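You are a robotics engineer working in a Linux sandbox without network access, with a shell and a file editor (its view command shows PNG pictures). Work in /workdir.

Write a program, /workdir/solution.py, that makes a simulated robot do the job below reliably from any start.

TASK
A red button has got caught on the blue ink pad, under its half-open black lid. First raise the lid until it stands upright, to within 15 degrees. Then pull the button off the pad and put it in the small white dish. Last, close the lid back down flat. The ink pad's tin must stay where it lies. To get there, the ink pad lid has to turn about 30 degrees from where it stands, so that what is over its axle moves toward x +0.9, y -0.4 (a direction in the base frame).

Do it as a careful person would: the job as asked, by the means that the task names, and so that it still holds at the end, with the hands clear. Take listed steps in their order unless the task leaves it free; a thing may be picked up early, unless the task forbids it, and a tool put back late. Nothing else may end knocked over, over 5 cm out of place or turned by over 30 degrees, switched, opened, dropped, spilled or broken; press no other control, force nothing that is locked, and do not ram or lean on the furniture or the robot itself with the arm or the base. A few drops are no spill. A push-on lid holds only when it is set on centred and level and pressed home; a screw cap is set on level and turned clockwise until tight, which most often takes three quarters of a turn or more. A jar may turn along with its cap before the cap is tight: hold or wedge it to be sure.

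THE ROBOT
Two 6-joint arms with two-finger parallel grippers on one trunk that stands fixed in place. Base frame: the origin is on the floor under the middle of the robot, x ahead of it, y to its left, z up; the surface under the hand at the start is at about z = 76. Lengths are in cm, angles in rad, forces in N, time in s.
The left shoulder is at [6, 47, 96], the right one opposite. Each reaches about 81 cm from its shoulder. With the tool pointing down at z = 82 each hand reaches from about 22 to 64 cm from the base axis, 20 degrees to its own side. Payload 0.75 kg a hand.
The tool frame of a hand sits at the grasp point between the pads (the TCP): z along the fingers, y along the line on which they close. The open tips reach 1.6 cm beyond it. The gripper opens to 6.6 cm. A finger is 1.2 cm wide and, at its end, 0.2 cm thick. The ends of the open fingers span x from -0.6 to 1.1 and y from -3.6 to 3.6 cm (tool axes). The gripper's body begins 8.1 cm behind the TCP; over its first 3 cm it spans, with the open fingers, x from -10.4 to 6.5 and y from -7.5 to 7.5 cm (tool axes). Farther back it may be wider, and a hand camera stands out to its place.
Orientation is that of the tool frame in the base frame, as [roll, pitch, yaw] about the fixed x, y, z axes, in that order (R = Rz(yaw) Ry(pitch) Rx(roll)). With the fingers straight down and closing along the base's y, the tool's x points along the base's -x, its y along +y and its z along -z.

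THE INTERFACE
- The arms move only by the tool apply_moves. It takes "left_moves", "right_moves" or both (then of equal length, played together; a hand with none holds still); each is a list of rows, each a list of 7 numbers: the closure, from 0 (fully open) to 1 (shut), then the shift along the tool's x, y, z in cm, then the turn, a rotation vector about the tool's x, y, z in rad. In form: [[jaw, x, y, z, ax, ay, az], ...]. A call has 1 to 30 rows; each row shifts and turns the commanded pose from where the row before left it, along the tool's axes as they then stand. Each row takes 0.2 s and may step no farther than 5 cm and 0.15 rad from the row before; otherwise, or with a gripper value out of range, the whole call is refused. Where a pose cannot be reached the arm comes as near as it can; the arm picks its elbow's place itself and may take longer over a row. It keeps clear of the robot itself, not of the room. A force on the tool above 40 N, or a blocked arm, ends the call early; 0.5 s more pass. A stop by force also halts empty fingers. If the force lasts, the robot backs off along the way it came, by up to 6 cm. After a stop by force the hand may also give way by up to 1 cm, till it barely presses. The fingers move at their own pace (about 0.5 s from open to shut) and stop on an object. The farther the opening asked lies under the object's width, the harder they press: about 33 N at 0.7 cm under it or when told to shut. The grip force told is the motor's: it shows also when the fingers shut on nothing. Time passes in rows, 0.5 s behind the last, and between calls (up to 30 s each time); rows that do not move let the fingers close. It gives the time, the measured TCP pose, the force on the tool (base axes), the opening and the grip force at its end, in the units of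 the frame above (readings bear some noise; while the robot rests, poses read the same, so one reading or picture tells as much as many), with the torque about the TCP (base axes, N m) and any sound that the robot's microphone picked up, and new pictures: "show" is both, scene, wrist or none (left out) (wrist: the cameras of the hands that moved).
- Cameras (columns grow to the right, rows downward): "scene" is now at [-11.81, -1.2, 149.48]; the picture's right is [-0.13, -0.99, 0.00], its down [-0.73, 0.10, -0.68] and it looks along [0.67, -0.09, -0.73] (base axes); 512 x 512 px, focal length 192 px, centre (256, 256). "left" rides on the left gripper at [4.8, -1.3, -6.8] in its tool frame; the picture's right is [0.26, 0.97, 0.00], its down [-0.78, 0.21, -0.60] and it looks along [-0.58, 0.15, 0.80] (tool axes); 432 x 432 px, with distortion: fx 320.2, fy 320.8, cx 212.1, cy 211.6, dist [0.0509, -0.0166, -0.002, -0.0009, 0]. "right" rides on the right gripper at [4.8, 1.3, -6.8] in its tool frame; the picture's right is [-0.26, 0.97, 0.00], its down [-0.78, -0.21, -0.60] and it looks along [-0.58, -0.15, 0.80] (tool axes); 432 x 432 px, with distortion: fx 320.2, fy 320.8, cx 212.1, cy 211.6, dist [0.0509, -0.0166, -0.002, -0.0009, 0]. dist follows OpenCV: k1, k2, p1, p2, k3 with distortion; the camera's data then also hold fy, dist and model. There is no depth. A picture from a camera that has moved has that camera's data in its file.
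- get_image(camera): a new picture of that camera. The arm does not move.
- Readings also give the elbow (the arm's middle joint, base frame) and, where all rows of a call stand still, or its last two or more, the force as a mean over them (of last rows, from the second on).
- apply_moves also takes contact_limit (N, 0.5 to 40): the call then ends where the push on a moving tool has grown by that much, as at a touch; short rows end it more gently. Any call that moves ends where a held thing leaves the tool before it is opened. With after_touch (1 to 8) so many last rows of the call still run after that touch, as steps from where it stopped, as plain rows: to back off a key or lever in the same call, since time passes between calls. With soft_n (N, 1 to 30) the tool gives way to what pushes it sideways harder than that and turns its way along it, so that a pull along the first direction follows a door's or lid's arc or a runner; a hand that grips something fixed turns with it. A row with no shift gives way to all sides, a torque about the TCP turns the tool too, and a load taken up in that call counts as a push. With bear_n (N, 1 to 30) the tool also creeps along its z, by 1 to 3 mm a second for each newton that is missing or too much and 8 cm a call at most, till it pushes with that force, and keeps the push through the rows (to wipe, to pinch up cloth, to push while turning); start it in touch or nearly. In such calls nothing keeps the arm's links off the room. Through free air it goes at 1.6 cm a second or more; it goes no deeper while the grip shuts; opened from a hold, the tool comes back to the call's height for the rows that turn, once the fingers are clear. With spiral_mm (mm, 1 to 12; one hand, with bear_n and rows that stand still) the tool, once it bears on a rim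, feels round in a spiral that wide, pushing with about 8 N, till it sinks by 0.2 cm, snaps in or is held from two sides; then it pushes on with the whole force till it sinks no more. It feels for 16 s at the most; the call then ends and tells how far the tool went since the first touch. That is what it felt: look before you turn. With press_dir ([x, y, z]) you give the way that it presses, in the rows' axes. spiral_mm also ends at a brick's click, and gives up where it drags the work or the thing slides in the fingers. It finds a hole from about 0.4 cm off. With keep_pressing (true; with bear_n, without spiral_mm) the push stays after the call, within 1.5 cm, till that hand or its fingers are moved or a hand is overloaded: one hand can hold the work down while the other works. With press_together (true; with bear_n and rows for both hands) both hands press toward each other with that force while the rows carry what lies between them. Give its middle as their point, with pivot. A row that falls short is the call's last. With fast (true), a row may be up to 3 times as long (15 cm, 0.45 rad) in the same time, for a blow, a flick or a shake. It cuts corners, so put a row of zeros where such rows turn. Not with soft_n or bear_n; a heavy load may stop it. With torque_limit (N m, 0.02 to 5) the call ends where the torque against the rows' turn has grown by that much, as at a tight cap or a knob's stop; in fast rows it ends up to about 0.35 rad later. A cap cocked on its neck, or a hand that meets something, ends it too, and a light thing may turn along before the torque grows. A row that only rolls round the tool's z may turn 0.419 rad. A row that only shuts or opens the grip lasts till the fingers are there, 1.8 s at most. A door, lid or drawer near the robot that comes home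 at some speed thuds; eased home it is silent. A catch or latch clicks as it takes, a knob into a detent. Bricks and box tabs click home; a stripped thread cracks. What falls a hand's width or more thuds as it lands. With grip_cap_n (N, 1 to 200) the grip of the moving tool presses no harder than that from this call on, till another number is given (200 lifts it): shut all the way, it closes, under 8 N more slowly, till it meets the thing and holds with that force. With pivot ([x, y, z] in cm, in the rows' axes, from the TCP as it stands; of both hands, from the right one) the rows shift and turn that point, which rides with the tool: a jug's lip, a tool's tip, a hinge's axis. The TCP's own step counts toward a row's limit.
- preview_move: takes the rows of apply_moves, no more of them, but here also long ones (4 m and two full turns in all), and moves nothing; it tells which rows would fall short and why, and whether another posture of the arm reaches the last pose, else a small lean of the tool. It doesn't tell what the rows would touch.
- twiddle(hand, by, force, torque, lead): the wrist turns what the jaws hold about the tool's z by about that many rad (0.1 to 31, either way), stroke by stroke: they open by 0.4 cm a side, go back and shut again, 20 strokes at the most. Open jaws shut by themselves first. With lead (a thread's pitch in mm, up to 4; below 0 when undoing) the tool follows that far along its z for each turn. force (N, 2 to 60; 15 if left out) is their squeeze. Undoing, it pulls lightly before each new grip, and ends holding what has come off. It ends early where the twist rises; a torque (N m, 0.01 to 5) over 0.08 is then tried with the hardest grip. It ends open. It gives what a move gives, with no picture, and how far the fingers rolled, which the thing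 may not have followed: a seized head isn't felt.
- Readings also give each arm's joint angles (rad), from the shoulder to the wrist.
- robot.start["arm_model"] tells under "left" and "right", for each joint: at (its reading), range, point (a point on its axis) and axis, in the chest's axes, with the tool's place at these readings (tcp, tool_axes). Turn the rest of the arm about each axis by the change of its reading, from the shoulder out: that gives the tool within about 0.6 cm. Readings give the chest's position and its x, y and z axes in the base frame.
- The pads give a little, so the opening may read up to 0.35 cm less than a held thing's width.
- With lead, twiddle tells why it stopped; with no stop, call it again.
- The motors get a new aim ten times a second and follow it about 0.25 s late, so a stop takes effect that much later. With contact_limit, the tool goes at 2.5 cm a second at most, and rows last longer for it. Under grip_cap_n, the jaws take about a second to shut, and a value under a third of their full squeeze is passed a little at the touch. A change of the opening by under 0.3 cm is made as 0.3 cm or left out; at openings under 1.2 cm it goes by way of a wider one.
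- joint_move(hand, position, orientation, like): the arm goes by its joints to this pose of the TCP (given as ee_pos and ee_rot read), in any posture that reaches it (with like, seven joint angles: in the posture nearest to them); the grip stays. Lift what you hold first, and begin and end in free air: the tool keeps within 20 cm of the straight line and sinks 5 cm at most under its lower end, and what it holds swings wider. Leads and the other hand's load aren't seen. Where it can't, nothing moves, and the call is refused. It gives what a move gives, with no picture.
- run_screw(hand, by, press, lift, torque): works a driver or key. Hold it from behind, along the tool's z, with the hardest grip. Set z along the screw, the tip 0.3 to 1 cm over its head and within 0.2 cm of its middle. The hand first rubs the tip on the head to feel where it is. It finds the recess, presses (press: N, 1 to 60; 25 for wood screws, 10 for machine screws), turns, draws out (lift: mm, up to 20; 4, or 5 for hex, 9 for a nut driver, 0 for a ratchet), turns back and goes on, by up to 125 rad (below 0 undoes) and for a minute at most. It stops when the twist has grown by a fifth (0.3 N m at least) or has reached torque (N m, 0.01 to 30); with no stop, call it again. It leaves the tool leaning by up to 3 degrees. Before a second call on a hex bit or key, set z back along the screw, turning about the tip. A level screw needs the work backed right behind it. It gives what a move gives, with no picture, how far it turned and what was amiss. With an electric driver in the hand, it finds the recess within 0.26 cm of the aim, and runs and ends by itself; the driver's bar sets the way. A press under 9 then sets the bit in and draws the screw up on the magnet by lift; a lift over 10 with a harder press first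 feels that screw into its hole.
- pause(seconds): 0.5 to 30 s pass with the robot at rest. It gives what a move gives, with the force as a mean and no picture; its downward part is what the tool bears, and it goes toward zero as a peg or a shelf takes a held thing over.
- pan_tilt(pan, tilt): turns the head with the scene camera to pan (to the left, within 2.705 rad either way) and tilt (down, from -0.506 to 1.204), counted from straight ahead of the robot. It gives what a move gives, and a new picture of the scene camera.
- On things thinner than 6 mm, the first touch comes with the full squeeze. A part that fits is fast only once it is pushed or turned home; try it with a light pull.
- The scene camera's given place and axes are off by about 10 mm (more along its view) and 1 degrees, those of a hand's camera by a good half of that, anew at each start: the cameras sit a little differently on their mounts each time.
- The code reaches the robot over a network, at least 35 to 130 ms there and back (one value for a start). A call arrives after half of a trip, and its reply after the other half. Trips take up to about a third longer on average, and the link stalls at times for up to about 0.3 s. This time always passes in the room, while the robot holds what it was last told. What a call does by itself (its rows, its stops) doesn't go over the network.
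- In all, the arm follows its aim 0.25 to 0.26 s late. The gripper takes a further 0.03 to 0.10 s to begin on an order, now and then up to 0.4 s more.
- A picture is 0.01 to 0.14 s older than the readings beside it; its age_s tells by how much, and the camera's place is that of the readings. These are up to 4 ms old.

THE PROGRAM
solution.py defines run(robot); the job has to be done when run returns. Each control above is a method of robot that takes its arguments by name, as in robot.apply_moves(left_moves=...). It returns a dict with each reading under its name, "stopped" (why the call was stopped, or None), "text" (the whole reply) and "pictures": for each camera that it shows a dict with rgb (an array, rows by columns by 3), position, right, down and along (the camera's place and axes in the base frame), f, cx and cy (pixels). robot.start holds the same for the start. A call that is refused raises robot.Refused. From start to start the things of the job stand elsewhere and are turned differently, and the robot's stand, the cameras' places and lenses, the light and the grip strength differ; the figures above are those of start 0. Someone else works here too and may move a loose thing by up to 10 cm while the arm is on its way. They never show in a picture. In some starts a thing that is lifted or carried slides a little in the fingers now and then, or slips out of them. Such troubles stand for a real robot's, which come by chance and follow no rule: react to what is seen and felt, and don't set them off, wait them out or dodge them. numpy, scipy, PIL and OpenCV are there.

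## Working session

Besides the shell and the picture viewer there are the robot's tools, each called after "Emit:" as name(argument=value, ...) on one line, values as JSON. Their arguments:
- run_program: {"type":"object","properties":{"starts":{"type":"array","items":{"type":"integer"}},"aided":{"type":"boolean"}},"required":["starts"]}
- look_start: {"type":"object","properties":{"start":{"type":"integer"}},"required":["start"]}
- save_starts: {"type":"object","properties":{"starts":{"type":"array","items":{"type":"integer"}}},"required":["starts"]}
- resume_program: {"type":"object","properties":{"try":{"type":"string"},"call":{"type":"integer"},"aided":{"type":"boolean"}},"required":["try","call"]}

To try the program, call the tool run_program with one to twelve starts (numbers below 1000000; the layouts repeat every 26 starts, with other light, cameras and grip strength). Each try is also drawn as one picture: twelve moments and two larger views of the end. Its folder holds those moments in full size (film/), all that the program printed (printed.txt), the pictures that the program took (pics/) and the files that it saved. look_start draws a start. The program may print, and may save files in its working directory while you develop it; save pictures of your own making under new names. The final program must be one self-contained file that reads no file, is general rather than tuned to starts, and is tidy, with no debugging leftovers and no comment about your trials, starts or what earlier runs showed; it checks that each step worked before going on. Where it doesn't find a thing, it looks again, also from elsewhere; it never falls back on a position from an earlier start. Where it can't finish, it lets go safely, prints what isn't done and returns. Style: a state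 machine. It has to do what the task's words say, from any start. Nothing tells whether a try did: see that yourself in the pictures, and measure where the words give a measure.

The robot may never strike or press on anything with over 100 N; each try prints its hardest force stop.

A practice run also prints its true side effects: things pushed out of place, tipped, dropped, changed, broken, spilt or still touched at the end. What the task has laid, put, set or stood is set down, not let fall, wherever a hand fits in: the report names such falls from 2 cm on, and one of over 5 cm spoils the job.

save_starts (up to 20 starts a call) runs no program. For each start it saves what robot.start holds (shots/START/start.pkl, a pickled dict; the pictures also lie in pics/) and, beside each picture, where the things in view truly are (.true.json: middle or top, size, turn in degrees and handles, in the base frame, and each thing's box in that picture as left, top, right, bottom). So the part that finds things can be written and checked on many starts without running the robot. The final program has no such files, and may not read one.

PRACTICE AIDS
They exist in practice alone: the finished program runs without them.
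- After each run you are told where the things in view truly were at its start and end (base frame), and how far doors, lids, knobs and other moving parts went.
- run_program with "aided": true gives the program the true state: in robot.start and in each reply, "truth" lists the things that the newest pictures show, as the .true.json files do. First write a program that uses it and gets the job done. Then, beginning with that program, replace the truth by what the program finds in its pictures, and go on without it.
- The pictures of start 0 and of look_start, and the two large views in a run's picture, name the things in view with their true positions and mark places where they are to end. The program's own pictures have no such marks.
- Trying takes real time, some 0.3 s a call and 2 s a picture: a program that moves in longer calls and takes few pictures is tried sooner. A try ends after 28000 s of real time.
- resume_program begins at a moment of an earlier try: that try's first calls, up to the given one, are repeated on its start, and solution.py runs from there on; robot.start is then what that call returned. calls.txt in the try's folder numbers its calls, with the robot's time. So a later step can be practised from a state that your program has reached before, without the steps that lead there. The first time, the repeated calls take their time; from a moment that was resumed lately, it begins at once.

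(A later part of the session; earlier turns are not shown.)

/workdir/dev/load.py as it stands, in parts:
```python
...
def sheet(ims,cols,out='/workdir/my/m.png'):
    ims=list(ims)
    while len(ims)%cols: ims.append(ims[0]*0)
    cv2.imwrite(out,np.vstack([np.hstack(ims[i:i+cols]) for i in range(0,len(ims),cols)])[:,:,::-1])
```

```bash
cd /workdir && ls -la . src dev runs && cat src/a_head.py src/a2_const.py src/b_geom.py
```

```text
.:
total 52
drwxr-xr-x  9 agent agent 4096 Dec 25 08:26 .
drwxr-xr-x 22 root  root  4096 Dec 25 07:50 ..
drwxr-xr-x  2 agent agent 4096 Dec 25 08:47 dev
drwxr-xr-x  2 agent agent 4096 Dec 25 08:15 my
drwxr-xr-x  2 agent agent 4096 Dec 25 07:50 pics
drwxr-xr-x  8 agent agent 4096 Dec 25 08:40 runs
drwxr-xr-x 42 agent agent 4096 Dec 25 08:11 shots
-rw-r--r--  1 agent agent 8731 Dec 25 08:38 solution.py
drwxr-xr-x  2 agent agent 4096 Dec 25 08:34 src
drwxr-xr-x  3 agent agent 4096 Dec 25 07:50 start0
-rw-r--r--  1 agent agent  722 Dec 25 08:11 tab.py

dev:
total 84
drwxr-xr-x 2 agent agent 4096 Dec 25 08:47 .
drwxr-xr-x 9 agent agent 4096 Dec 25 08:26 ..
-rw-r--r-- 1 agent agent 2189 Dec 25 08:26 arm2.py
-rw-r--r-- 1 agent agent 2836 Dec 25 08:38 arm3.py
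-rw-r--r-- 1 agent agent 5551 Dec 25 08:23 calib.py
-rw-r--r-- 1 agent agent  956 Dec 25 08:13 e1.py
-rw-r--r-- 1 agent agent 1665 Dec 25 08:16 e2.py
-rw-r--r-- 1 agent agent 1424 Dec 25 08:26 e3.py
-rw-r--r-- 1 agent agent 1284 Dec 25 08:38 e4.py
-rw-r--r-- 1 agent agent 2577 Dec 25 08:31 fcal.py
-rw-r--r-- 1 agent agent 1336 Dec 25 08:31 fcal2.py
-rw-r--r-- 1 agent agent  904 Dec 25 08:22 kin.py
-rw-r--r-- 1 agent agent 2451 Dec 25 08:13 lib0.py
-rw-r--r-- 1 agent agent  984 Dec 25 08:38 load.py
-rw-r--r-- 1 agent agent  713 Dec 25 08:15 mont.py
-rw-r--r-- 1 agent agent 1208 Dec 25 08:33 t_f.py
-rw-r--r-- 1 agent agent  509 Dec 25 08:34 t_f2.py
-rw-r--r-- 1 agent agent 2692 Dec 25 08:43 t_k.py
-rw-r--r-- 1 agent agent 2417 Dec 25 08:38 t_p.py
-rw-r--r-- 1 agent agent  859 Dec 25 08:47 t_s.py

runs:
total 32
drwxr-xr-x 8 agent agent 4096 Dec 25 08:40 .
drwxr-xr-x 9 agent agent 4096 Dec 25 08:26 ..
drwxr-xr-x 3 agent agent 4096 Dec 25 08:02 002_start1
drwxr-xr-x 4 agent agent 4096 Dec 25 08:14 004_start0
drwxr-xr-x 4 agent agent 4096 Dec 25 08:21 005_start0
drwxr-xr-x 4 agent agent 4096 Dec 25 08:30 006_start1
drwxr-xr-x 4 agent agent 4096 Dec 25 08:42 007_start2
drwxr-xr-x 4 agent agent 4096 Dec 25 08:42 007_start5

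src:
total 40
drwxr-xr-x 2 agent agent  4096 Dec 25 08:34 .
drwxr-xr-x 9 agent agent  4096 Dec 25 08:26 ..
-rw-r--r-- 1 agent agent   730 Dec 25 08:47 a2_const.py
-rw-r--r-- 1 agent agent   662 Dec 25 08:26 a_head.py
-rw-r--r-- 1 agent agent  3689 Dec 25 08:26 b_geom.py
-rw-r--r-- 1 agent agent 17867 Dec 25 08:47 c_vision.py
"""Raise the ink pad's lid, move the button to the white dish, close the lid.

The arms' readings are off by about a centimetre and some degrees, so every
fine move is measured with the camera of the hand that makes it: against that
hand's own fingertips and against the known shape of the thing it works on.
Lengths are in cm, angles in rad unless a name says otherwise.
"""
import cv2
import numpy as np
from scipy.ndimage import gaussian_filter, gaussian_filter1d, map_coordinates
from scipy.optimize import least_squares
from scipy.spatial.transform import Rotation

rad = np.radians
UP = np.array([0.0, 0.0, 1.0])
FINGERS_DOWN = np.diag([-1.0, 1.0, -1.0])

# The hand. The tip frame has the tool's axes and lies midway between the fingers' ends.
TIP = [0.39, 0.0, 1.6]
FULL_OPENING = 6.6
FINGER_HALF_WIDTH, FINGER_THICKNESS = 0.48, 0.29
FINGER_FRONT, FINGER_BACK, FINGER_OUTSIDE, FINGER_INSIDE = 0.345, 0.207, 0.418, 0.095  # slopes of its faces
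HAND_BODY = [[-10.8, -7.5, -12.7], [6.1, 7.5, -9.7]]

# The things, as boxes (two corners) or rings (middle radius, half thickness).
TABLE = 76.0
TIN = [[-3.6, -5.5, 0.0], [3.6, 5.5, 0.83]]
FELT = [[-3.12, -5.04, 0.83], [3.12, 5.04, 1.2]]
LID = [[-7.4, -5.53, 0.03], [-0.13, 5.53, 0.77]]
HINGE = [3.75, 0.0, 0.8]
OPENS_TOWARD = [0.9, -0.4, 0.0]
BUTTON = (0.9, 0.2)
DISH_RIM = (4.38, 0.12)
DISH_HEIGHT, DISH_DEPTH, DISH_FOOT = 2.8, 2.1, 2.6


# ---------------------------------------------------------------- geometry

def turn(vector):
    return Rotation.from_rotvec(vector).as_matrix()


def turn_between(start, end):
    """The rotation vector, in base axes, that takes one orientation to another."""
    return Rotation.from_matrix(end @ start.T).as_rotvec()


def unit(vector):
    return vector / np.maximum(np.linalg.norm(vector, axis=-1, keepdims=True), 1e-12)


def bearing(vector):
    return np.arctan2(vector[1], vector[0])


def level(angle):
    return np.array([np.cos(angle), np.sin(angle), 0.0])


def wrap(angle):
    return (angle + np.pi) % (2 * np.pi) - np.pi


def attitude(heading, lean=0.0):
    """Tool axes with the camera looking along heading and the fingers leaning that way."""
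    return turn(UP * heading) @ turn([0.0, -lean, 0.0]) @ FINGERS_DOWN


class Pose:
    """A frame: its origin p and its axes, the columns of R."""

    def __init__(self, p, R):
        self.p, self.R = np.array(p, float), np.array(R, float)

    def __mul__(self, other):
        return Pose(self.place(other.p), self.R @ other.R)

    def inverse(self):
        return Pose(-self.p @ self.R, self.R.T)

    def place(self, points):
        return np.asarray(points) @ self.R.T + self.p

    def local(self, points):
        return (np.asarray(points) - self.p) @ self.R

    def moved(self, shift, rotation=(0.0, 0.0, 0.0)):
        return Pose(self.p + shift, turn(rotation) @ self.R)

    def toward(self, other, part):
        return self.moved((other.p - self.p) * part, turn_between(self.R, other.R) * part)


class Chain:
    """Kinematics of one arm, in the frame of its readings."""

    def __init__(self, model, chest):
        self.joints = [i for i, (low, high) in enumerate(model["range"]) if high > low]
        self.zero, self.limits, points, axes = (
            np.array(model[key], float)[self.joints] for key in ("at", "range", "point", "axis"))
        self.points, self.axes = chest.place(points), unit(axes @ chest.R.T)
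        tool_axes = Rotation.from_matrix(np.transpose(model["tool_axes"])).as_matrix()
        self.tool = chest * Pose(model["tcp"], tool_axes)
        self.shoulder = self.points[1]
        self.wrist = self.tool.local(self.points[4])
        self.span = np.linalg.norm(np.diff(self.points[[1, 2, 4]], axis=0), axis=1).sum()

    def forward(self, angles):
        """The tool's pose and its Jacobian."""
        frame, points, axes = Pose(np.zeros(3), np.eye(3)), [], []
        turns = turn(self.axes * (angles - self.zero)[:, None])
        for point, axis, R in zip(self.points, self.axes, turns):
            points.append(frame.place(point))
            axes.append(frame.R @ axis)
            frame = frame * Pose(point - R @ point, R)
        tool = frame * self.tool
        return tool, np.hstack([np.cross(axes, tool.p - np.array(points)), axes]).T

    def inverse(self, pose, seed):
        """The joint angles next to seed that reach pose, or None."""
        angles = np.array(seed, float)
        for _ in range(40):
            tool, jacobian = self.forward(angles)
            miss = np.r_[pose.p - tool.p, turn_between(tool.R, pose.R)]
            if np.abs(miss).max() < 1e-4:
                inside = (angles > self.limits[:, 0]) & (angles < self.limits[:, 1])
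                return angles if inside.all() else None
            step = np.linalg.lstsq(jacobian, miss, rcond=None)[0]
            angles += step * min(1.0, 0.3 / np.abs(step).max())
        return None

    def slack(self, pose):
        """How much farther the wrist could be stretched at this pose."""
        return self.span - np.linalg.norm(pose.place(self.wrist) - self.shoulder)
```

```bash
cd /workdir && cat src/c_vision.py
```

```text
# ---------------------------------------------------------------- pictures

class View:
    """One picture, the pose of its camera, and the fingers that hide part of it."""

    def __init__(self, picture, pose=None, fingers=None):
        self.rgb = gaussian_filter(picture["rgb"].astype(np.float32), (0.7, 0.7, 0))
        self.focal = np.array([picture["f"], picture.get("fy", picture["f"])], float)
        self.middle = np.array([picture["cx"], picture["cy"]], float)
        self.dist = np.array(picture.get("dist", np.zeros(5)), float)
        self.size = np.array(self.rgb.shape[1::-1])
        axes = np.column_stack([picture[key] for key in ("right", "down", "along")])
        self.pose = pose or Pose(picture["position"], Rotation.from_matrix(axes).as_matrix())
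        self.fingers = fingers

    def pixels(self, points):
        """Where points, given in the camera's frame, lie in the picture."""
        flat = np.clip(points[..., :2] / np.maximum(points[..., 2:], 0.1), -2.0, 2.0)
        x, y = flat[..., 0], flat[..., 1]
        k1, k2, p1, p2, k3 = self.dist
        r = x * x + y * y
        gain = 1 + np.minimum(r, 1.5) * (k1 + np.minimum(r, 1.5) * (k2 + r * k3))
        return np.stack([x * gain + 2 * p1 * x * y + p2 * (r + 2 * x * x),
                         y * gain + p1 * (r + 2 * y * y) + 2 * p2 * x * y], -1) * self.focal + self.middle

    def rays(self, pixels):
        """The rays, in the camera's frame, through these pixels."""
        pixels = np.asarray(pixels, float)
        rays = np.concatenate([(pixels - self.middle) / self.focal, np.ones_like(pixels[..., :1])], -1)
        for _ in range(4):
            rays[..., :2] += (pixels - self.pixels(rays)) / self.focal
        return rays

    def on_level(self, pixels, height):
        """Where the rays through these pixels meet a level plane."""
        rays = self.rays(pixels) @ self.pose.R.T
        return self.pose.p + rays * (height - self.pose.p[2]) / np.minimum(rays[..., 2:], -1e-3)

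    def sees(self, points, margin=4.0):
        """Which points, given in the camera's frame, are in the picture and clear of the fingers."""
        pixels = self.pixels(points)
        seen = (points[..., 2] > 1) & ((pixels > margin) & (pixels < self.size - 1 - margin)).all(-1)
        if self.fingers is not None:
            seen &= ~self.fingers.hide(points, margin / self.focal[0])
        return seen

    def blobs(self, mask, smallest):
        """The pixels of each connected patch of a mask, the largest first."""
        count, labels, stats, _ = cv2.connectedComponentsWithStats(mask.astype(np.uint8))
        order = sorted(range(1, count), key=lambda i: -stats[i, cv2.CC_STAT_AREA])
        return [np.argwhere(labels == i)[:, ::-1] for i in order[:12] if stats[i, cv2.CC_STAT_AREA] >= smallest]


def sample(image, pixels):
    return map_coordinates(image, [pixels[..., 1], pixels[..., 0]], order=1, mode="nearest")


def outline_in(view, model, params):
    """The visible part of a model's outline: which of its points, where, and their normals.

    model.points gives each point with a neighbour along the outline; model.sides
    tells on which side of it one of model.images is brighter, and which image.
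    """
    points = model.points(params)
    side, image = model.sides(params)
    chosen = np.flatnonzero((side != 0) & view.sees(points[0]))
    here, ahead = view.pixels(points[:, chosen])
    normals = unit((ahead - here)[:, ::-1] * [-1, 1]) * side[chosen, None]
    return chosen, here, normals, image[chosen]


def profiles(model, here, normals, image, offsets):
    pixels = here[:, None] + normals[:, None] * np.asarray(offsets)[:, None]
    values = np.zeros(pixels.shape[:2])
    for i, channel in enumerate(model.images):
        values[image == i] = sample(channel, pixels[image == i])
    return values


class Fit:
    """A model's parameters, moved from a guess until its outline lies on the picture's edges.

    spread is how far each may be off the guess; reaches are the search widths in
    pixels, round by round. support is the share of the outline that found an edge.
    """

    def __init__(self, view, model, guess, spread, reaches):
        self.view, self.model = view, model
        self.guess, self.spread = np.array(guess, float), np.array(spread, float)
        self.params, self.support, self.count = self.guess.copy(), 0.0, 0
        for reach in reaches:
            self.improve(reach)

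    def improve(self, reach):
        chosen, here, normals, image = outline_in(self.view, self.model, self.params)
        self.support, self.count = 0.0, 0
        if len(chosen) < 10:
            return
        offsets = np.arange(-reach - 2, reach + 2.1, 0.25)
        slope = 4 * gaussian_filter1d(profiles(self.model, here, normals, image, offsets), 2.5, order=1)
        slope, offsets = slope[:, 6:-6], offsets[6:-6]
        best = (slope * np.exp(-0.3 * (offsets / reach) ** 2)).argmax(1)
        found = (slope[np.arange(len(best)), best] > self.model.faintest) & (best > 0) & (best < len(offsets) - 1)
        if found.sum() < 10:
            return
        edges, normals = (here + normals * offsets[best, None])[found], normals[found]

        def misses(params):
            return ((self.view.pixels(self.model.points(params)[0, chosen[found]]) - edges) * normals).sum(1)

        scale = max(reach / 3, 0.6)
        for _ in range(4):
            miss = misses(self.params)
            slopes = np.array([misses(self.params + step) - miss for step in np.diag(self.spread * 1e-3)]).T * 1e3
            weights = 0.15 / (scale ** 2 + miss ** 2)
            normal = slopes.T @ (slopes * weights[:, None]) + np.eye(len(self.params))
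            pull = slopes.T @ (miss * weights) + (self.params - self.guess) / self.spread
            self.params = self.params - np.linalg.solve(normal, pull) * self.spread
        self.count = int((np.abs(misses(self.params)) < 1.5).sum())
        self.support = self.count / len(chosen)


# ---------------------------------------------------------------- the fingers

def finger_corners(opening, depth):
    """The corners of a cut through the +y finger, this far from its end, in the tip frame."""
    front, back = -FINGER_HALF_WIDTH - FINGER_FRONT * depth, FINGER_HALF_WIDTH + FINGER_BACK * depth
    inner = opening / 2 + FINGER_INSIDE * depth
    outer = opening / 2 + FINGER_THICKNESS + FINGER_OUTSIDE * depth
    return np.array([[front, inner, -depth], [back, inner, -depth], [back, outer, -depth], [front, outer, -depth]])


class Fingers:
    """The outline of the fingertips; the parameters are the camera's place in the tip frame."""

    faintest = 3.0

    def __init__(self, view, mount, opening):
        self.mount, self.images = mount, [view.rgb[..., 0]]
        end, front, back = (finger_corners(opening, depth) for depth in (0.0, 2.0, 1.5))
        self.lines = np.array([[end[1], end[0]], [end[0], front[0]], [back[2], end[2]]])
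        self.lines = np.concatenate([self.lines, self.lines[:, ::-1] * [1, -1, 1]])
        parts = np.linspace(0.12, 0.88, 14)[None, None, :, None] + np.array([0, 0.01])[:, None, None, None]
        start, end = self.lines[:, :1], self.lines[:, 1:]
        self.outline = (start + (end - start) * parts).reshape(2, -1, 3)

    def points(self, params):
        return (self.outline - params[..., None, None, :]) @ self.mount.R

    def sides(self, params):
        count = self.outline.shape[1]
        return np.ones(count), np.zeros(count, int)

    def hide(self, points, margin):
        lines = self.mount.local(self.lines)
        outside = unit(points) @ unit(np.cross(lines[:, 0], lines[:, 1])).T > margin
        return ~outside[..., :3].any(-1) | ~outside[..., 3:].any(-1)


def find_fingers(view, mount, opening):
    """Fit the fingertips in a picture of a camera that may sit a few cm off its mount."""
    model = Fingers(view, mount, opening)
    across, deep = np.arange(-1.65, 1.66, 0.15), np.arange(-3.3, 3.31, 0.3)
    shifts = np.stack(np.meshgrid(across, across, deep), -1).reshape(-1, 3) @ mount.R.T
    here, ahead = np.moveaxis(view.pixels(model.points(mount.p + shifts)[:, :, ::3]), 1, 0)
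    normals = unit((ahead - here)[..., ::-1] * [-1, 1])
    image = np.log(model.images[0] + 20)
    contrast = sample(image, here + 5 * normals) - sample(image, here - 5 * normals)
    best = np.clip(contrast, -0.5, 0.5).sum(1).argmax()
    return Fit(view, model, mount.p + shifts[best], [0.5] * 3, (8, 4, 2, 2))


# ---------------------------------------------------------------- the ink pad

def lid_frame(angle):
    """The lid in the pad's frame: from the hinge, with -x along the lid and z out of its top."""
    return Pose(HINGE, turn([0.0, angle, 0.0]))


class InkPad:
    """The outline of the tin, felt and lid.

    The parameters are a shift and a turn of the camera, and the lid's angle. The
    pad's frame lies on the table under its middle, with x toward the hinge.
    """

    faintest = 3.0
    BACKGROUND, BLACK, BLUE = 0, 1, 2

    def __init__(self, view, pad):
        self.camera = pad.inverse() * view.pose
        self.pixel, self.with_lid = 1 / view.focal[0], True
        self.images = [view.rgb[..., 0], view.rgb[..., 2] - view.rgb[..., 0]]
        self.boxes = np.array([TIN, FELT, LID])
        points, ways, owners = [], [], []
        for owner, (low, high) in enumerate(self.boxes):
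            for axis in range(3):
                count = int((high[axis] - low[axis]) / 0.25)
                for picks in ((0, 0), (0, 1), (1, 0), (1, 1)):
                    edge = np.tile(np.where(np.insert(picks, axis, 0), high, low), (count, 1))
                    edge[:, axis] += (np.arange(count) + 0.5) / count * (high[axis] - low[axis])
                    points.extend(edge)
                    ways += [np.eye(3)[axis]] * count
                    owners += [owner] * count
        self.outline = np.array([points, np.array(points) + 0.01 * np.array(ways)])
        self.owners = np.array(owners)

    def camera_at(self, params):
        return self.camera.moved(params[:3], params[3:6])

    def points(self, params):
        points = np.where((self.owners == 2)[:, None], lid_frame(params[6]).place(self.outline), self.outline)
        return self.camera_at(params).local(points)

    def first_hit(self, params, rays):
        """The colour that each ray from the camera meets first, and how far off."""
        camera = self.camera_at(params)
        distances = []
        for frame, box in zip((camera, camera, lid_frame(params[6]).inverse() * camera), self.boxes):
            walls = (box[:, None] - frame.p) / (rays @ frame.R.T + 1e-12)
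            near, far = walls.min(0).max(1), walls.max(0).min(1)
            distances.append(np.where((near < far) & (near > 0), near, np.inf))
        distances.append(np.full(len(rays), 1e6))
        colours = np.array([self.BLACK, self.BLUE, self.BLACK, self.BACKGROUND])
        return colours[np.argmin(distances, 0)], np.min(distances, 0)

    def sides(self, params):
        here, ahead = self.points(params)
        rays, across = unit(here), unit(np.cross(here, ahead))
        in_front = self.first_hit(params, rays)[1] > np.linalg.norm(here, axis=1) - 0.02
        colours = np.array([self.first_hit(params, rays + across * self.pixel * k)[0] for k in (-5, -0.2, 0.2, 5)])
        on_felt = self.owners == 1
        bright = colours == np.where(on_felt, self.BLUE, self.BACKGROUND)
        side = (bright[2:].all(0) & ~bright[:2].any(0)).astype(int) - (bright[:2].all(0) & ~bright[2:].any(0))
        wanted = np.where(on_felt, self.outline[0, :, 2] == FELT[1][2], self.with_lid or self.owners == 0)
        return side * (in_front & wanted), on_felt.astype(int)

    def likely_angles(self, view, params):
        """The few lid angles at which the lid's outline meets the most edges."""
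        angles, scores = rad(np.arange(0, 151, 2.5)), []
        for angle in angles:
            chosen, here, normals, image = outline_in(view, self, np.r_[params[:6], angle])
            values = np.log(20 + np.abs(profiles(self, here, normals, image, np.arange(-3.0, 3.1))))
            scores.append(np.minimum((values[:, 3:] - values[:, :-3]).max(1), 0.5)[self.owners[chosen] == 2].sum())
        padded = np.r_[-np.inf, scores, -np.inf]
        peaks = np.flatnonzero((padded[1:-1] >= padded[:-2]) & (padded[1:-1] > padded[2:]))
        return angles[sorted(peaks, key=lambda i: -scores[i])[:3]]


def felts_in(view):
    """Poses of the blue patches that have about the felt's size, the likeliest first."""
    red, green, blue = np.moveaxis(view.rgb, -1, 0)
    blueness = (blue - np.maximum(red, green)) / (blue + 15)
    mask = cv2.morphologyEx((blueness > 0.3).astype(np.uint8), cv2.MORPH_OPEN, np.ones((2, 2)))
    length, width = np.subtract(*FELT[::-1])[[1, 0]]
    found = []
    for blob in view.blobs(mask, 20):
        points = view.on_level(blob, TABLE + FELT[1][2])
        corners = cv2.boxPoints(cv2.minAreaRect(points[:, :2].astype(np.float32)))
        short, long = sorted(np.diff(corners[:3], axis=0), key=np.linalg.norm)
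        misfit = abs(np.linalg.norm(long) / length - 1) + 0.5 * abs(np.linalg.norm(short) / width - 1)
        if misfit < 0.55:
            normal = np.cross([*long, 0.0], UP)
            heading = bearing(normal * np.sign(normal @ OPENS_TOWARD))
            found.append((misfit - 2 * blueness[blob[:, 1], blob[:, 0]].mean(),
                          Pose([*corners.mean(0), TABLE], turn(UP * heading))))
    return [pose for _, pose in sorted(found, key=lambda item: item[0])]


def fit_pad(view, pad, angle):
    """Fit the whole pad where the camera's pose is roughly known; angle is the lid's expected one."""
    model = InkPad(view, pad)
    spread = np.array([1.0, 1.0, 1.0, 0.06, 0.06, 0.06, 0.1])
    guesses = [np.r_[np.zeros(6), angle]]
    for felt in felts_in(view)[:1]:
        aligned = felt.inverse() * view.pose
        guesses.append(np.r_[aligned.p - model.camera.p, turn_between(model.camera.R, aligned.R), angle])
    model.with_lid = False
    base = max((Fit(view, model, guess, spread, (14, 10, 6, 3, 2)) for guess in guesses), key=lambda fit: fit.count)
    model.with_lid = True
    return max((Fit(view, model, np.r_[base.params[:6], start], spread, (5, 3, 2, 2))
                for start in (angle, *model.likely_angles(view, base.params))), key=lambda fit: fit.count)


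# ---------------------------------------------------------------- the button and the dish

class Ring:
    """The outline of a round, nearly level rim; the parameters are its middle and its tilt."""

    faintest = 2.5

    def __init__(self, view, shape, image):
        self.camera, (self.radius, self.tube), self.images = view.pose, shape, [image]
        self.spokes = np.array([level(angle) for angle in np.arange(90) * rad(4)])

    def points(self, params):
        R = turn([*params[3:], 0.0])
        spokes, tangents = self.spokes @ R.T, np.cross(UP, self.spokes) @ R.T
        core = params[:3] + self.radius * spokes
        edge = core + self.tube * unit(np.cross(core - self.camera.p, tangents))
        return self.camera.local([edge, edge + 0.01 * tangents])

    def sides(self, params):
        return -np.ones(len(self.spokes)), np.zeros(len(self.spokes), int)


def redness(view):
    red, green, blue = np.moveaxis(view.rgb, -1, 0)
    return (red - np.maximum(green, blue)) / (red + 15)


def buttons_in(view, height):
    """The middles of red patches that have about the button's size at this height."""
    found = []
    for blob in view.blobs(redness(view) > 0.42, 3):
        points = view.on_level(blob, height)
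        (x, y), radius = cv2.minEnclosingCircle(points[:, :2].astype(np.float32))
        if 0.4 < radius / sum(BUTTON) < 1.7:
            found.append(np.array([x, y, height]))
    return found


def fit_button(view, middle, height_spread):
    model = Ring(view, BUTTON, view.rgb[..., 0] - view.rgb[..., 1:].mean(-1))
    return Fit(view, model, np.r_[middle, 0, 0], [0.5, 0.5, height_spread, 0.02, 0.02], (8, 4, 2, 2))


def dishes_in(view, near, within):
    """Places around a point where a bright, even disc of the dish's size lies, the likeliest first."""
    step, height = 0.35, TABLE + DISH_HEIGHT
    ticks = np.arange(-within - 6, within + 6, step)
    grid = np.stack(np.broadcast_arrays(near[0] + ticks[:, None], near[1] + ticks, height), -1)
    points = view.pose.local(grid)
    seen = view.sees(points, 1.0)
    white = np.log(20 + sample(view.rgb.min(-1), view.pixels(points)))

    def ring(image, radius):
        shifts = [np.rint(radius / step * level(angle)[:2]).astype(int) for angle in np.arange(24) * rad(15)]
        return np.array([np.roll(image, shift, (0, 1)) for shift in shifts])

    valid = ring(seen, 3.6) & ring(seen, 5.4)
    contrast = np.where(valid, np.clip(ring(white, 3.6) - ring(white, 5.4), -0.3, 0.3), 0.05).mean(0)
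    inside = np.concatenate([ring(np.where(seen, white, np.nan), radius) for radius in (1.2, 2.4, 3.4)])
    count = np.maximum(np.isfinite(inside).sum(0), 1)
    mean = np.nansum(inside, 0) / count
    uneven = np.nansum(np.abs(inside - mean), 0) / count
    dimness = np.log(20 + np.percentile(view.rgb.min(-1), 97)) - mean
    score = contrast - 0.6 * uneven - 0.25 * np.maximum(dimness, 0)
    score[(valid.mean(0) < 0.35) | (np.linalg.norm(grid[..., :2] - near[:2], axis=-1) > within)] = -1
    found = []
    while score.max() > 0.03 and len(found) < 3:
        found.append(grid[np.unravel_index(score.argmax(), score.shape)])
        print("      dish score", found[-1], score.max())  # DEV
        score[np.linalg.norm(grid - found[-1], axis=-1) < 6] = -1
    return found


def fit_dish(view, middle):
    model = Ring(view, DISH_RIM, view.rgb.mean(-1))
    return Fit(view, model, np.r_[middle, 0, 0], [1.0, 1.0, 1.0, 0.04, 0.04], (12, 8, 4, 2, 2))
```

```bash
cd /workdir && cat dev/load.py dev/arm3.py && cat dev/e4.py && cat dev/t_s.py
```

```text
import glob,pickle,json
for f in ('a_head','a2_const','b_geom','c_vision'): exec(compile(open(f'/workdir/src/{f}.py').read(),f,'exec'))
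np.set_printoptions(precision=2,suppress=True,linewidth=170)
def tip_of(r,side): return Pose(r[side+'_ee_pos'],Rotation.from_euler('xyz',r[side+'_ee_rot']).as_matrix())*Pose(TIP,np.eye(3))
def mount_of(r,side): return tip_of(r,side).inverse()*View(r['pictures'][side]).pose
def overlay(view,model,params,z=2,gamma=.7):
    im=cv2.resize((255*(view.rgb/255.)**gamma).astype(np.uint8),None,fx=z,fy=z,interpolation=cv2.INTER_CUBIC)
    ch,here,n,img=outline_in(view,model,params)
    for p,m in zip(here,n):
        cv2.line(im,tuple(np.int32(((p+.5)*z-.5)*16)),tuple(np.int32(((p+m*2+.5)*z-.5)*16)),(0,255,0),1,cv2.LINE_AA,4)
    return im
def sheet(ims,cols,out='/workdir/my/m.png'):
    ims=list(ims)
    while len(ims)%cols: ims.append(ims[0]*0)
    cv2.imwrite(out,np.vstack([np.hstack(ims[i:i+cols]) for i in range(0,len(ims),cols)])[:,:,::-1])
import pickle
np.set_printoptions(precision=2, suppress=True, linewidth=170)
class Lag:
    def __init__(s):
        s.x=np.array([[0,4],[12,19],[-4,9],[1,3],[6,5],[0,4]])*1e-3
        s.P=np.array([np.diag([a,b])**2 for a,b in np.array([[3,1.5],[8,5],[8,4],[4,2],[6,2],[3,2]])*1e-3])
    def at(s,way): return s.x[:,0]-s.x[:,1]*way
    def doubt(s,mid,half=0):
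        s.P[:,0,0]+=np.square(mid);s.P[:,1,1]+=np.square(half)
    def learn(s,j,way,lag):
        h=np.array([1,-way]);g=s.P[j]@h/(h@s.P[j]@h+2e-3**2);s.x[j]+=g*(lag-h@s.x[j]);s.P[j]-=np.outer(g,h@s.P[j])
class Hand:
    def __init__(s,robot,side,ctx):
        s.robot,s.side,s.c=robot,side,ctx;st=robot.start
        s.chain=Chain(st['arm_model'][side],Pose(st['chest position'],np.transpose(st['chest axes'])))
        s.note(st);s.aim=s.read;s.qa=s.q.copy();s.jaw=0.;s.lag=Lag()
    def note(s,r):
        s.r=r;s.c.last=r
        s.read=Pose(r[s.side+'_ee_pos'],Rotation.from_euler('xyz',r[s.side+'_ee_rot']).as_matrix())
        seed=np.array(r[s.side+'_joint angles'])[s.chain.joints]
        q=s.chain.inverse(s.read,seed);s.q=seed if q is None else q
    def go(s,goal,step=3.,jaw=None,tag='',hold=0,**kw):
        if jaw is not None:s.jaw=jaw
        n=int(max(1,np.ceil(np.linalg.norm(goal.p-s.read.p)/step),np.ceil(np.linalg.norm(turn_between(s.read.R,goal.R))/.09)))
        q=s.q;rows=[];run=np.zeros(6);q0=s.q.copy()
        small=np.array([.7,.7,1.2,2,2,3])*1e-3
        for k in range(1,n+1):
            q1=s.chain.inverse(s.read.toward(goal,k/n),q)
            if q1 is None: print('unreachable',tag);break
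            d=q1-q;q=q1
            run=np.where(d*run>=0,run+d,d)
            way=np.sign(run)*(abs(run)>small)
            s.qa=q-s.lag.at(way);aim=s.chain.forward(s.qa)[0];rel=s.aim.inverse()*aim;s.aim=aim
            rows.append([float(x) for x in (s.jaw,*rel.p,*Rotation.from_matrix(rel.R).as_rotvec())])
        rows+=[[s.jaw,0,0,0,0,0,0]]*hold
        r=s.robot.apply_moves(**{s.side+'_moves':rows},**kw);s.note(r)
        e=s.q-s.qa;moved=(way!=0)&((abs(run)>5e-3)|((s.q-q0)*way>1e-3))
        far=np.abs(s.q-q0)[:5].max();s.lag.doubt(np.array([.3,1,1,.3,.6,.3])*(1e-3+.015*far),np.array([.3,1,1,.3,.5,.3])*(3e-4+.005*far))
        for j in np.flatnonzero(moved): s.lag.learn(j,way[j],e[j])
        print(f'{tag:10s}',s.side[0],'err',s.read.p-goal.p,np.degrees(turn_between(goal.R,s.read.R)),'run',np.round(run*1e3).astype(int),'lag',np.round(e*1e3).astype(int),r['stopped'] or '')
        s.c.keep(r,tag);return r
class Ctx:
    def __init__(s,robot):
        s.robot=robot;s.last=robot.start;s.log=[];s.keep(robot.start,'start')
    def keep(s,r,tag):
        if r.get('pictures'): s.log.append((tag,dict(r)))
    def truth(s): return {x['name']:x for x in s.last.get('truth',[])}
    def save(s): pickle.dump(s.log,open('log.pkl','wb'))
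def run(robot):
    c=Ctx(robot);L=Hand(robot,'left',c);R=Hand(robot,'right',c)
    T=c.truth();P=np.array(T['ink pad']['centre']);Dp=np.array(T['white bead dish']['centre'])
    def tip(p,Q): return Pose(np.array(p)-Q@TIP,Q)
    park={L:Pose([26,30,97],attitude(0,rad(-15))),R:Pose([26,-32,97],attitude(0,rad(-15)))}
    L.go(park[L],tag='park',show='wrist');R.go(park[R],tag='park',show='both')
    for H in (R,L):
        for h,lean,back,z in ((-25,0,16,20),(-25,0,10,12.5),(-25,0,7,10),(-25,0,10,12.5),(-25,20,12,10),(-25,-15,4,12),(15,0,10,12.5),(45,15,13,12),(-55,0,10,12.5),(-55,20,14,11),(-25,0,10,12.5)):
            g=tip(np.r_[P[:2],76+z]-back*level(rad(h)),attitude(rad(h),rad(lean)))
            if H.chain.slack(g)<1.2: continue
            H.go(g,hold=1,show='wrist',tag=f'p{h}_{lean}_{back}')
        h=bearing(Dp-H.chain.shoulder)
        for back,z,w in ((12,94,6.6),(7,88,6.6),(5,83,2.2),(0,82,2.2)):
            for lean in range(0,60,2):
                g=tip(np.r_[Dp[:2],z]-back*level(h),attitude(h,rad(lean)))
                if H.chain.slack(g)>1.5:break
            if lean>30:continue
            H.go(g,jaw=1-w/6.6,hold=2,show='wrist',tag=f'd{back}_{z}_{lean}')
        H.go(H.read.moved([0,0,8]),jaw=0)
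        H.go(park[H],jaw=0,tag='park')
    c.save()
exec(open('/workdir/dev/load.py').read())
import io,contextlib,time
for s in range(40):
    r=pickle.load(open(f'shots/{s}/start.pkl','rb'));T={}
    for c in('scene','left','right'):
        for t in json.load(open(f'shots/{s}/pics/000_{c}.true.json'))['things']:T[t['name']]=t
    v=View(r['pictures']['scene']);P=np.array(T['ink pad']['centre']);D=np.array(T['white bead dish']['centre'])
    F=felts_in(v);b=io.StringIO();t=time.time()
    with contextlib.redirect_stdout(b): Ds=dishes_in(v,P,35)
    sc=[round(float(l.split()[-1]),2) for l in b.getvalue().splitlines()]
    print(s,'felt',[((f.p-P)[:2].round(1).tolist(),round(np.degrees(bearing(f.R[:,0])))) for f in F],'dish',[(d-D)[:2].round(1).tolist() for d in Ds],sc,'btn',[(x-T['button']['centre'])[:2].round(1).tolist() for x in buttons_in(v,77.4)] if 'button' in T else '')
print(time.time()-t)
```

View /workdir/start0/pics/000_scene.png

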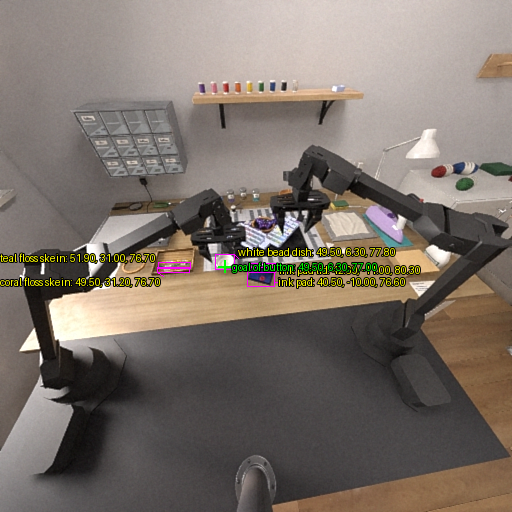

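```bash
cd /workdir && cat shots/0/pics/000_scene.true.json | head -c 3500; echo; python3 - <<'E'
import pickle
for r in ('006_start1','007_start5','007_start2','005_start0','004_start0'):
    L=pickle.load(open(f'runs/{r}/log.pkl','rb'))
    print(r,[(i,t,list(x['pictures'])) for i,(t,x) in enumerate(L) if t[0]=='d' or 'scene' in x['pictures']])
E
```

```text
{"time_s": 0.0, "things": [{"name": "ink pad lid", "centre": [42.6, -11.0, 80.3], "handles": [[40.5, -10.0, 83.4]], "moves": "turns", "axis": [0.42, 0.91, 0.0], "pivot": [43.9, -11.6, 76.8], "now": 59.7, "shut_open": [0.0, 180.0], "box": [249, 263, 275, 272]}, {"name": "button", "centre": [38.3, -10.4, 77.4], "size": [2.2, 2.1, 0.4], "yaw": 10.0, "tilt": 0, "foot_top_z": [77.2, 77.6]}, {"name": "bead dish", "top": [49.5, 6.3, 77.0], "size": [4.7, 4.7], "yaw": -90.0}, {"name": "ink pad", "centre": [40.5, -10.0, 76.6], "size": [11.0, 7.2, 1.2], "yaw": -115.0, "tilt": 0, "foot_top_z": [76.0, 77.2], "box": [247, 267, 274, 286]}, {"name": "white bead dish", "centre": [49.5, 6.3, 77.8], "size": [9.0, 8.8, 2.9], "yaw": -90.0, "tilt": 0, "foot_top_z": [76.3, 79.2], "box": [215, 254, 234, 269]}, {"name": "coral floss skein", "centre": [49.5, 31.2, 76.7], "size": [14.8, 1.5, 0.7], "yaw": -92.0, "tilt": 0, "foot_top_z": [76.4, 77.1], "box": [157, 267, 189, 272]}, {"name": "small findings box lid", "centre": [60.1, -14.9, 78.1], "size": [5.3, 4.3, 0.5], "yaw": 137.0, "tilt": 0, "foot_top_z": [77.8, 78.4]}, {"name": "teal floss skein", "centre": [51.9, 31.0, 76.7], "size": [14.8, 1.5, 0.7], "yaw": -89.0, "tilt": 0, "foot_top_z": [76.4, 77.1], "box": [158, 262, 190, 268]}]}
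006_start1 [(0, 'start', ['scene', 'right', 'left']), (11, 'd10_92_8', ['right']), (12, 'd4_88_20', ['right']), (13, 'd4_88_20', ['right']), (14, 'd0_88_30', ['right']), (15, 'd10_92_0', ['left']), (16, 'd4_88_0', ['left']), (17, 'd4_88_0', ['left']), (18, 'd0_88_6', ['left']), (19, 'd0_84_4', ['left'])]
007_start5 [(0, 'start', ['scene', 'right', 'left']), (2, 'park', ['scene', 'right']), (13, 'd12_94_4', ['right']), (14, 'd7_88_14', ['right']), (15, 'd5_83_16', ['right']), (16, 'd0_82_30', ['right']), (21, 'd12_94_0', ['left']), (22, 'd7_88_0', ['left']), (23, 'd5_83_0', ['left']), (24, 'd0_82_4', ['left'])]
007_start2 [(0, 'start', ['scene', 'right', 'left']), (2, 'park', ['scene', 'right']), (12, 'd12_94_14', ['right']), (13, 'd7_88_24', ['right']), (14, 'd5_83_26', ['right']), (23, 'd12_94_0', ['left']), (24, 'd7_88_0', ['left']), (25, 'd5_83_0', ['left']), (26, 'd0_82_0', ['left'])]
005_start0 [(0, 'start', ['scene', 'right', 'left']), (50, 'v2', ['scene', 'right'])]
004_start0 [(0, 'start', ['scene', 'right', 'left']), (3, 'v3', ['scene', 'right'])]
```

```bash
cd /workdir && cat > dev/t_d0.py <<'E'
exec(open('/workdir/dev/load.py').read())
ims=[]
for r,idx in (('007_start5',(13,14,15,16,21,22)),('007_start2',(12,14,23,24,25,26))):
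    L=pickle.load(open(f'runs/{r}/log.pkl','rb'))
    for i in idx:
        t,x=L[i];p=list(x['pictures'].values())[0];im=p['rgb'].copy();cv2.putText(im,t,(5,15),0,.5,(255,0,0));ims.append(im)
sheet(ims,4)
ims=[]
for r in('007_start5','007_start2'):
    L=pickle.load(open(f'runs/{r}/log.pkl','rb'))
    ims.append(cv2.resize(L[2][1]['pictures']['scene']['rgb'][190:340,150:360],None,fx=4,fy=4,interpolation=cv2.INTER_CUBIC))
sheet(ims,2,'my/m2.png')
E
python3 dev/t_d0.py
```

```text
(no output)
```

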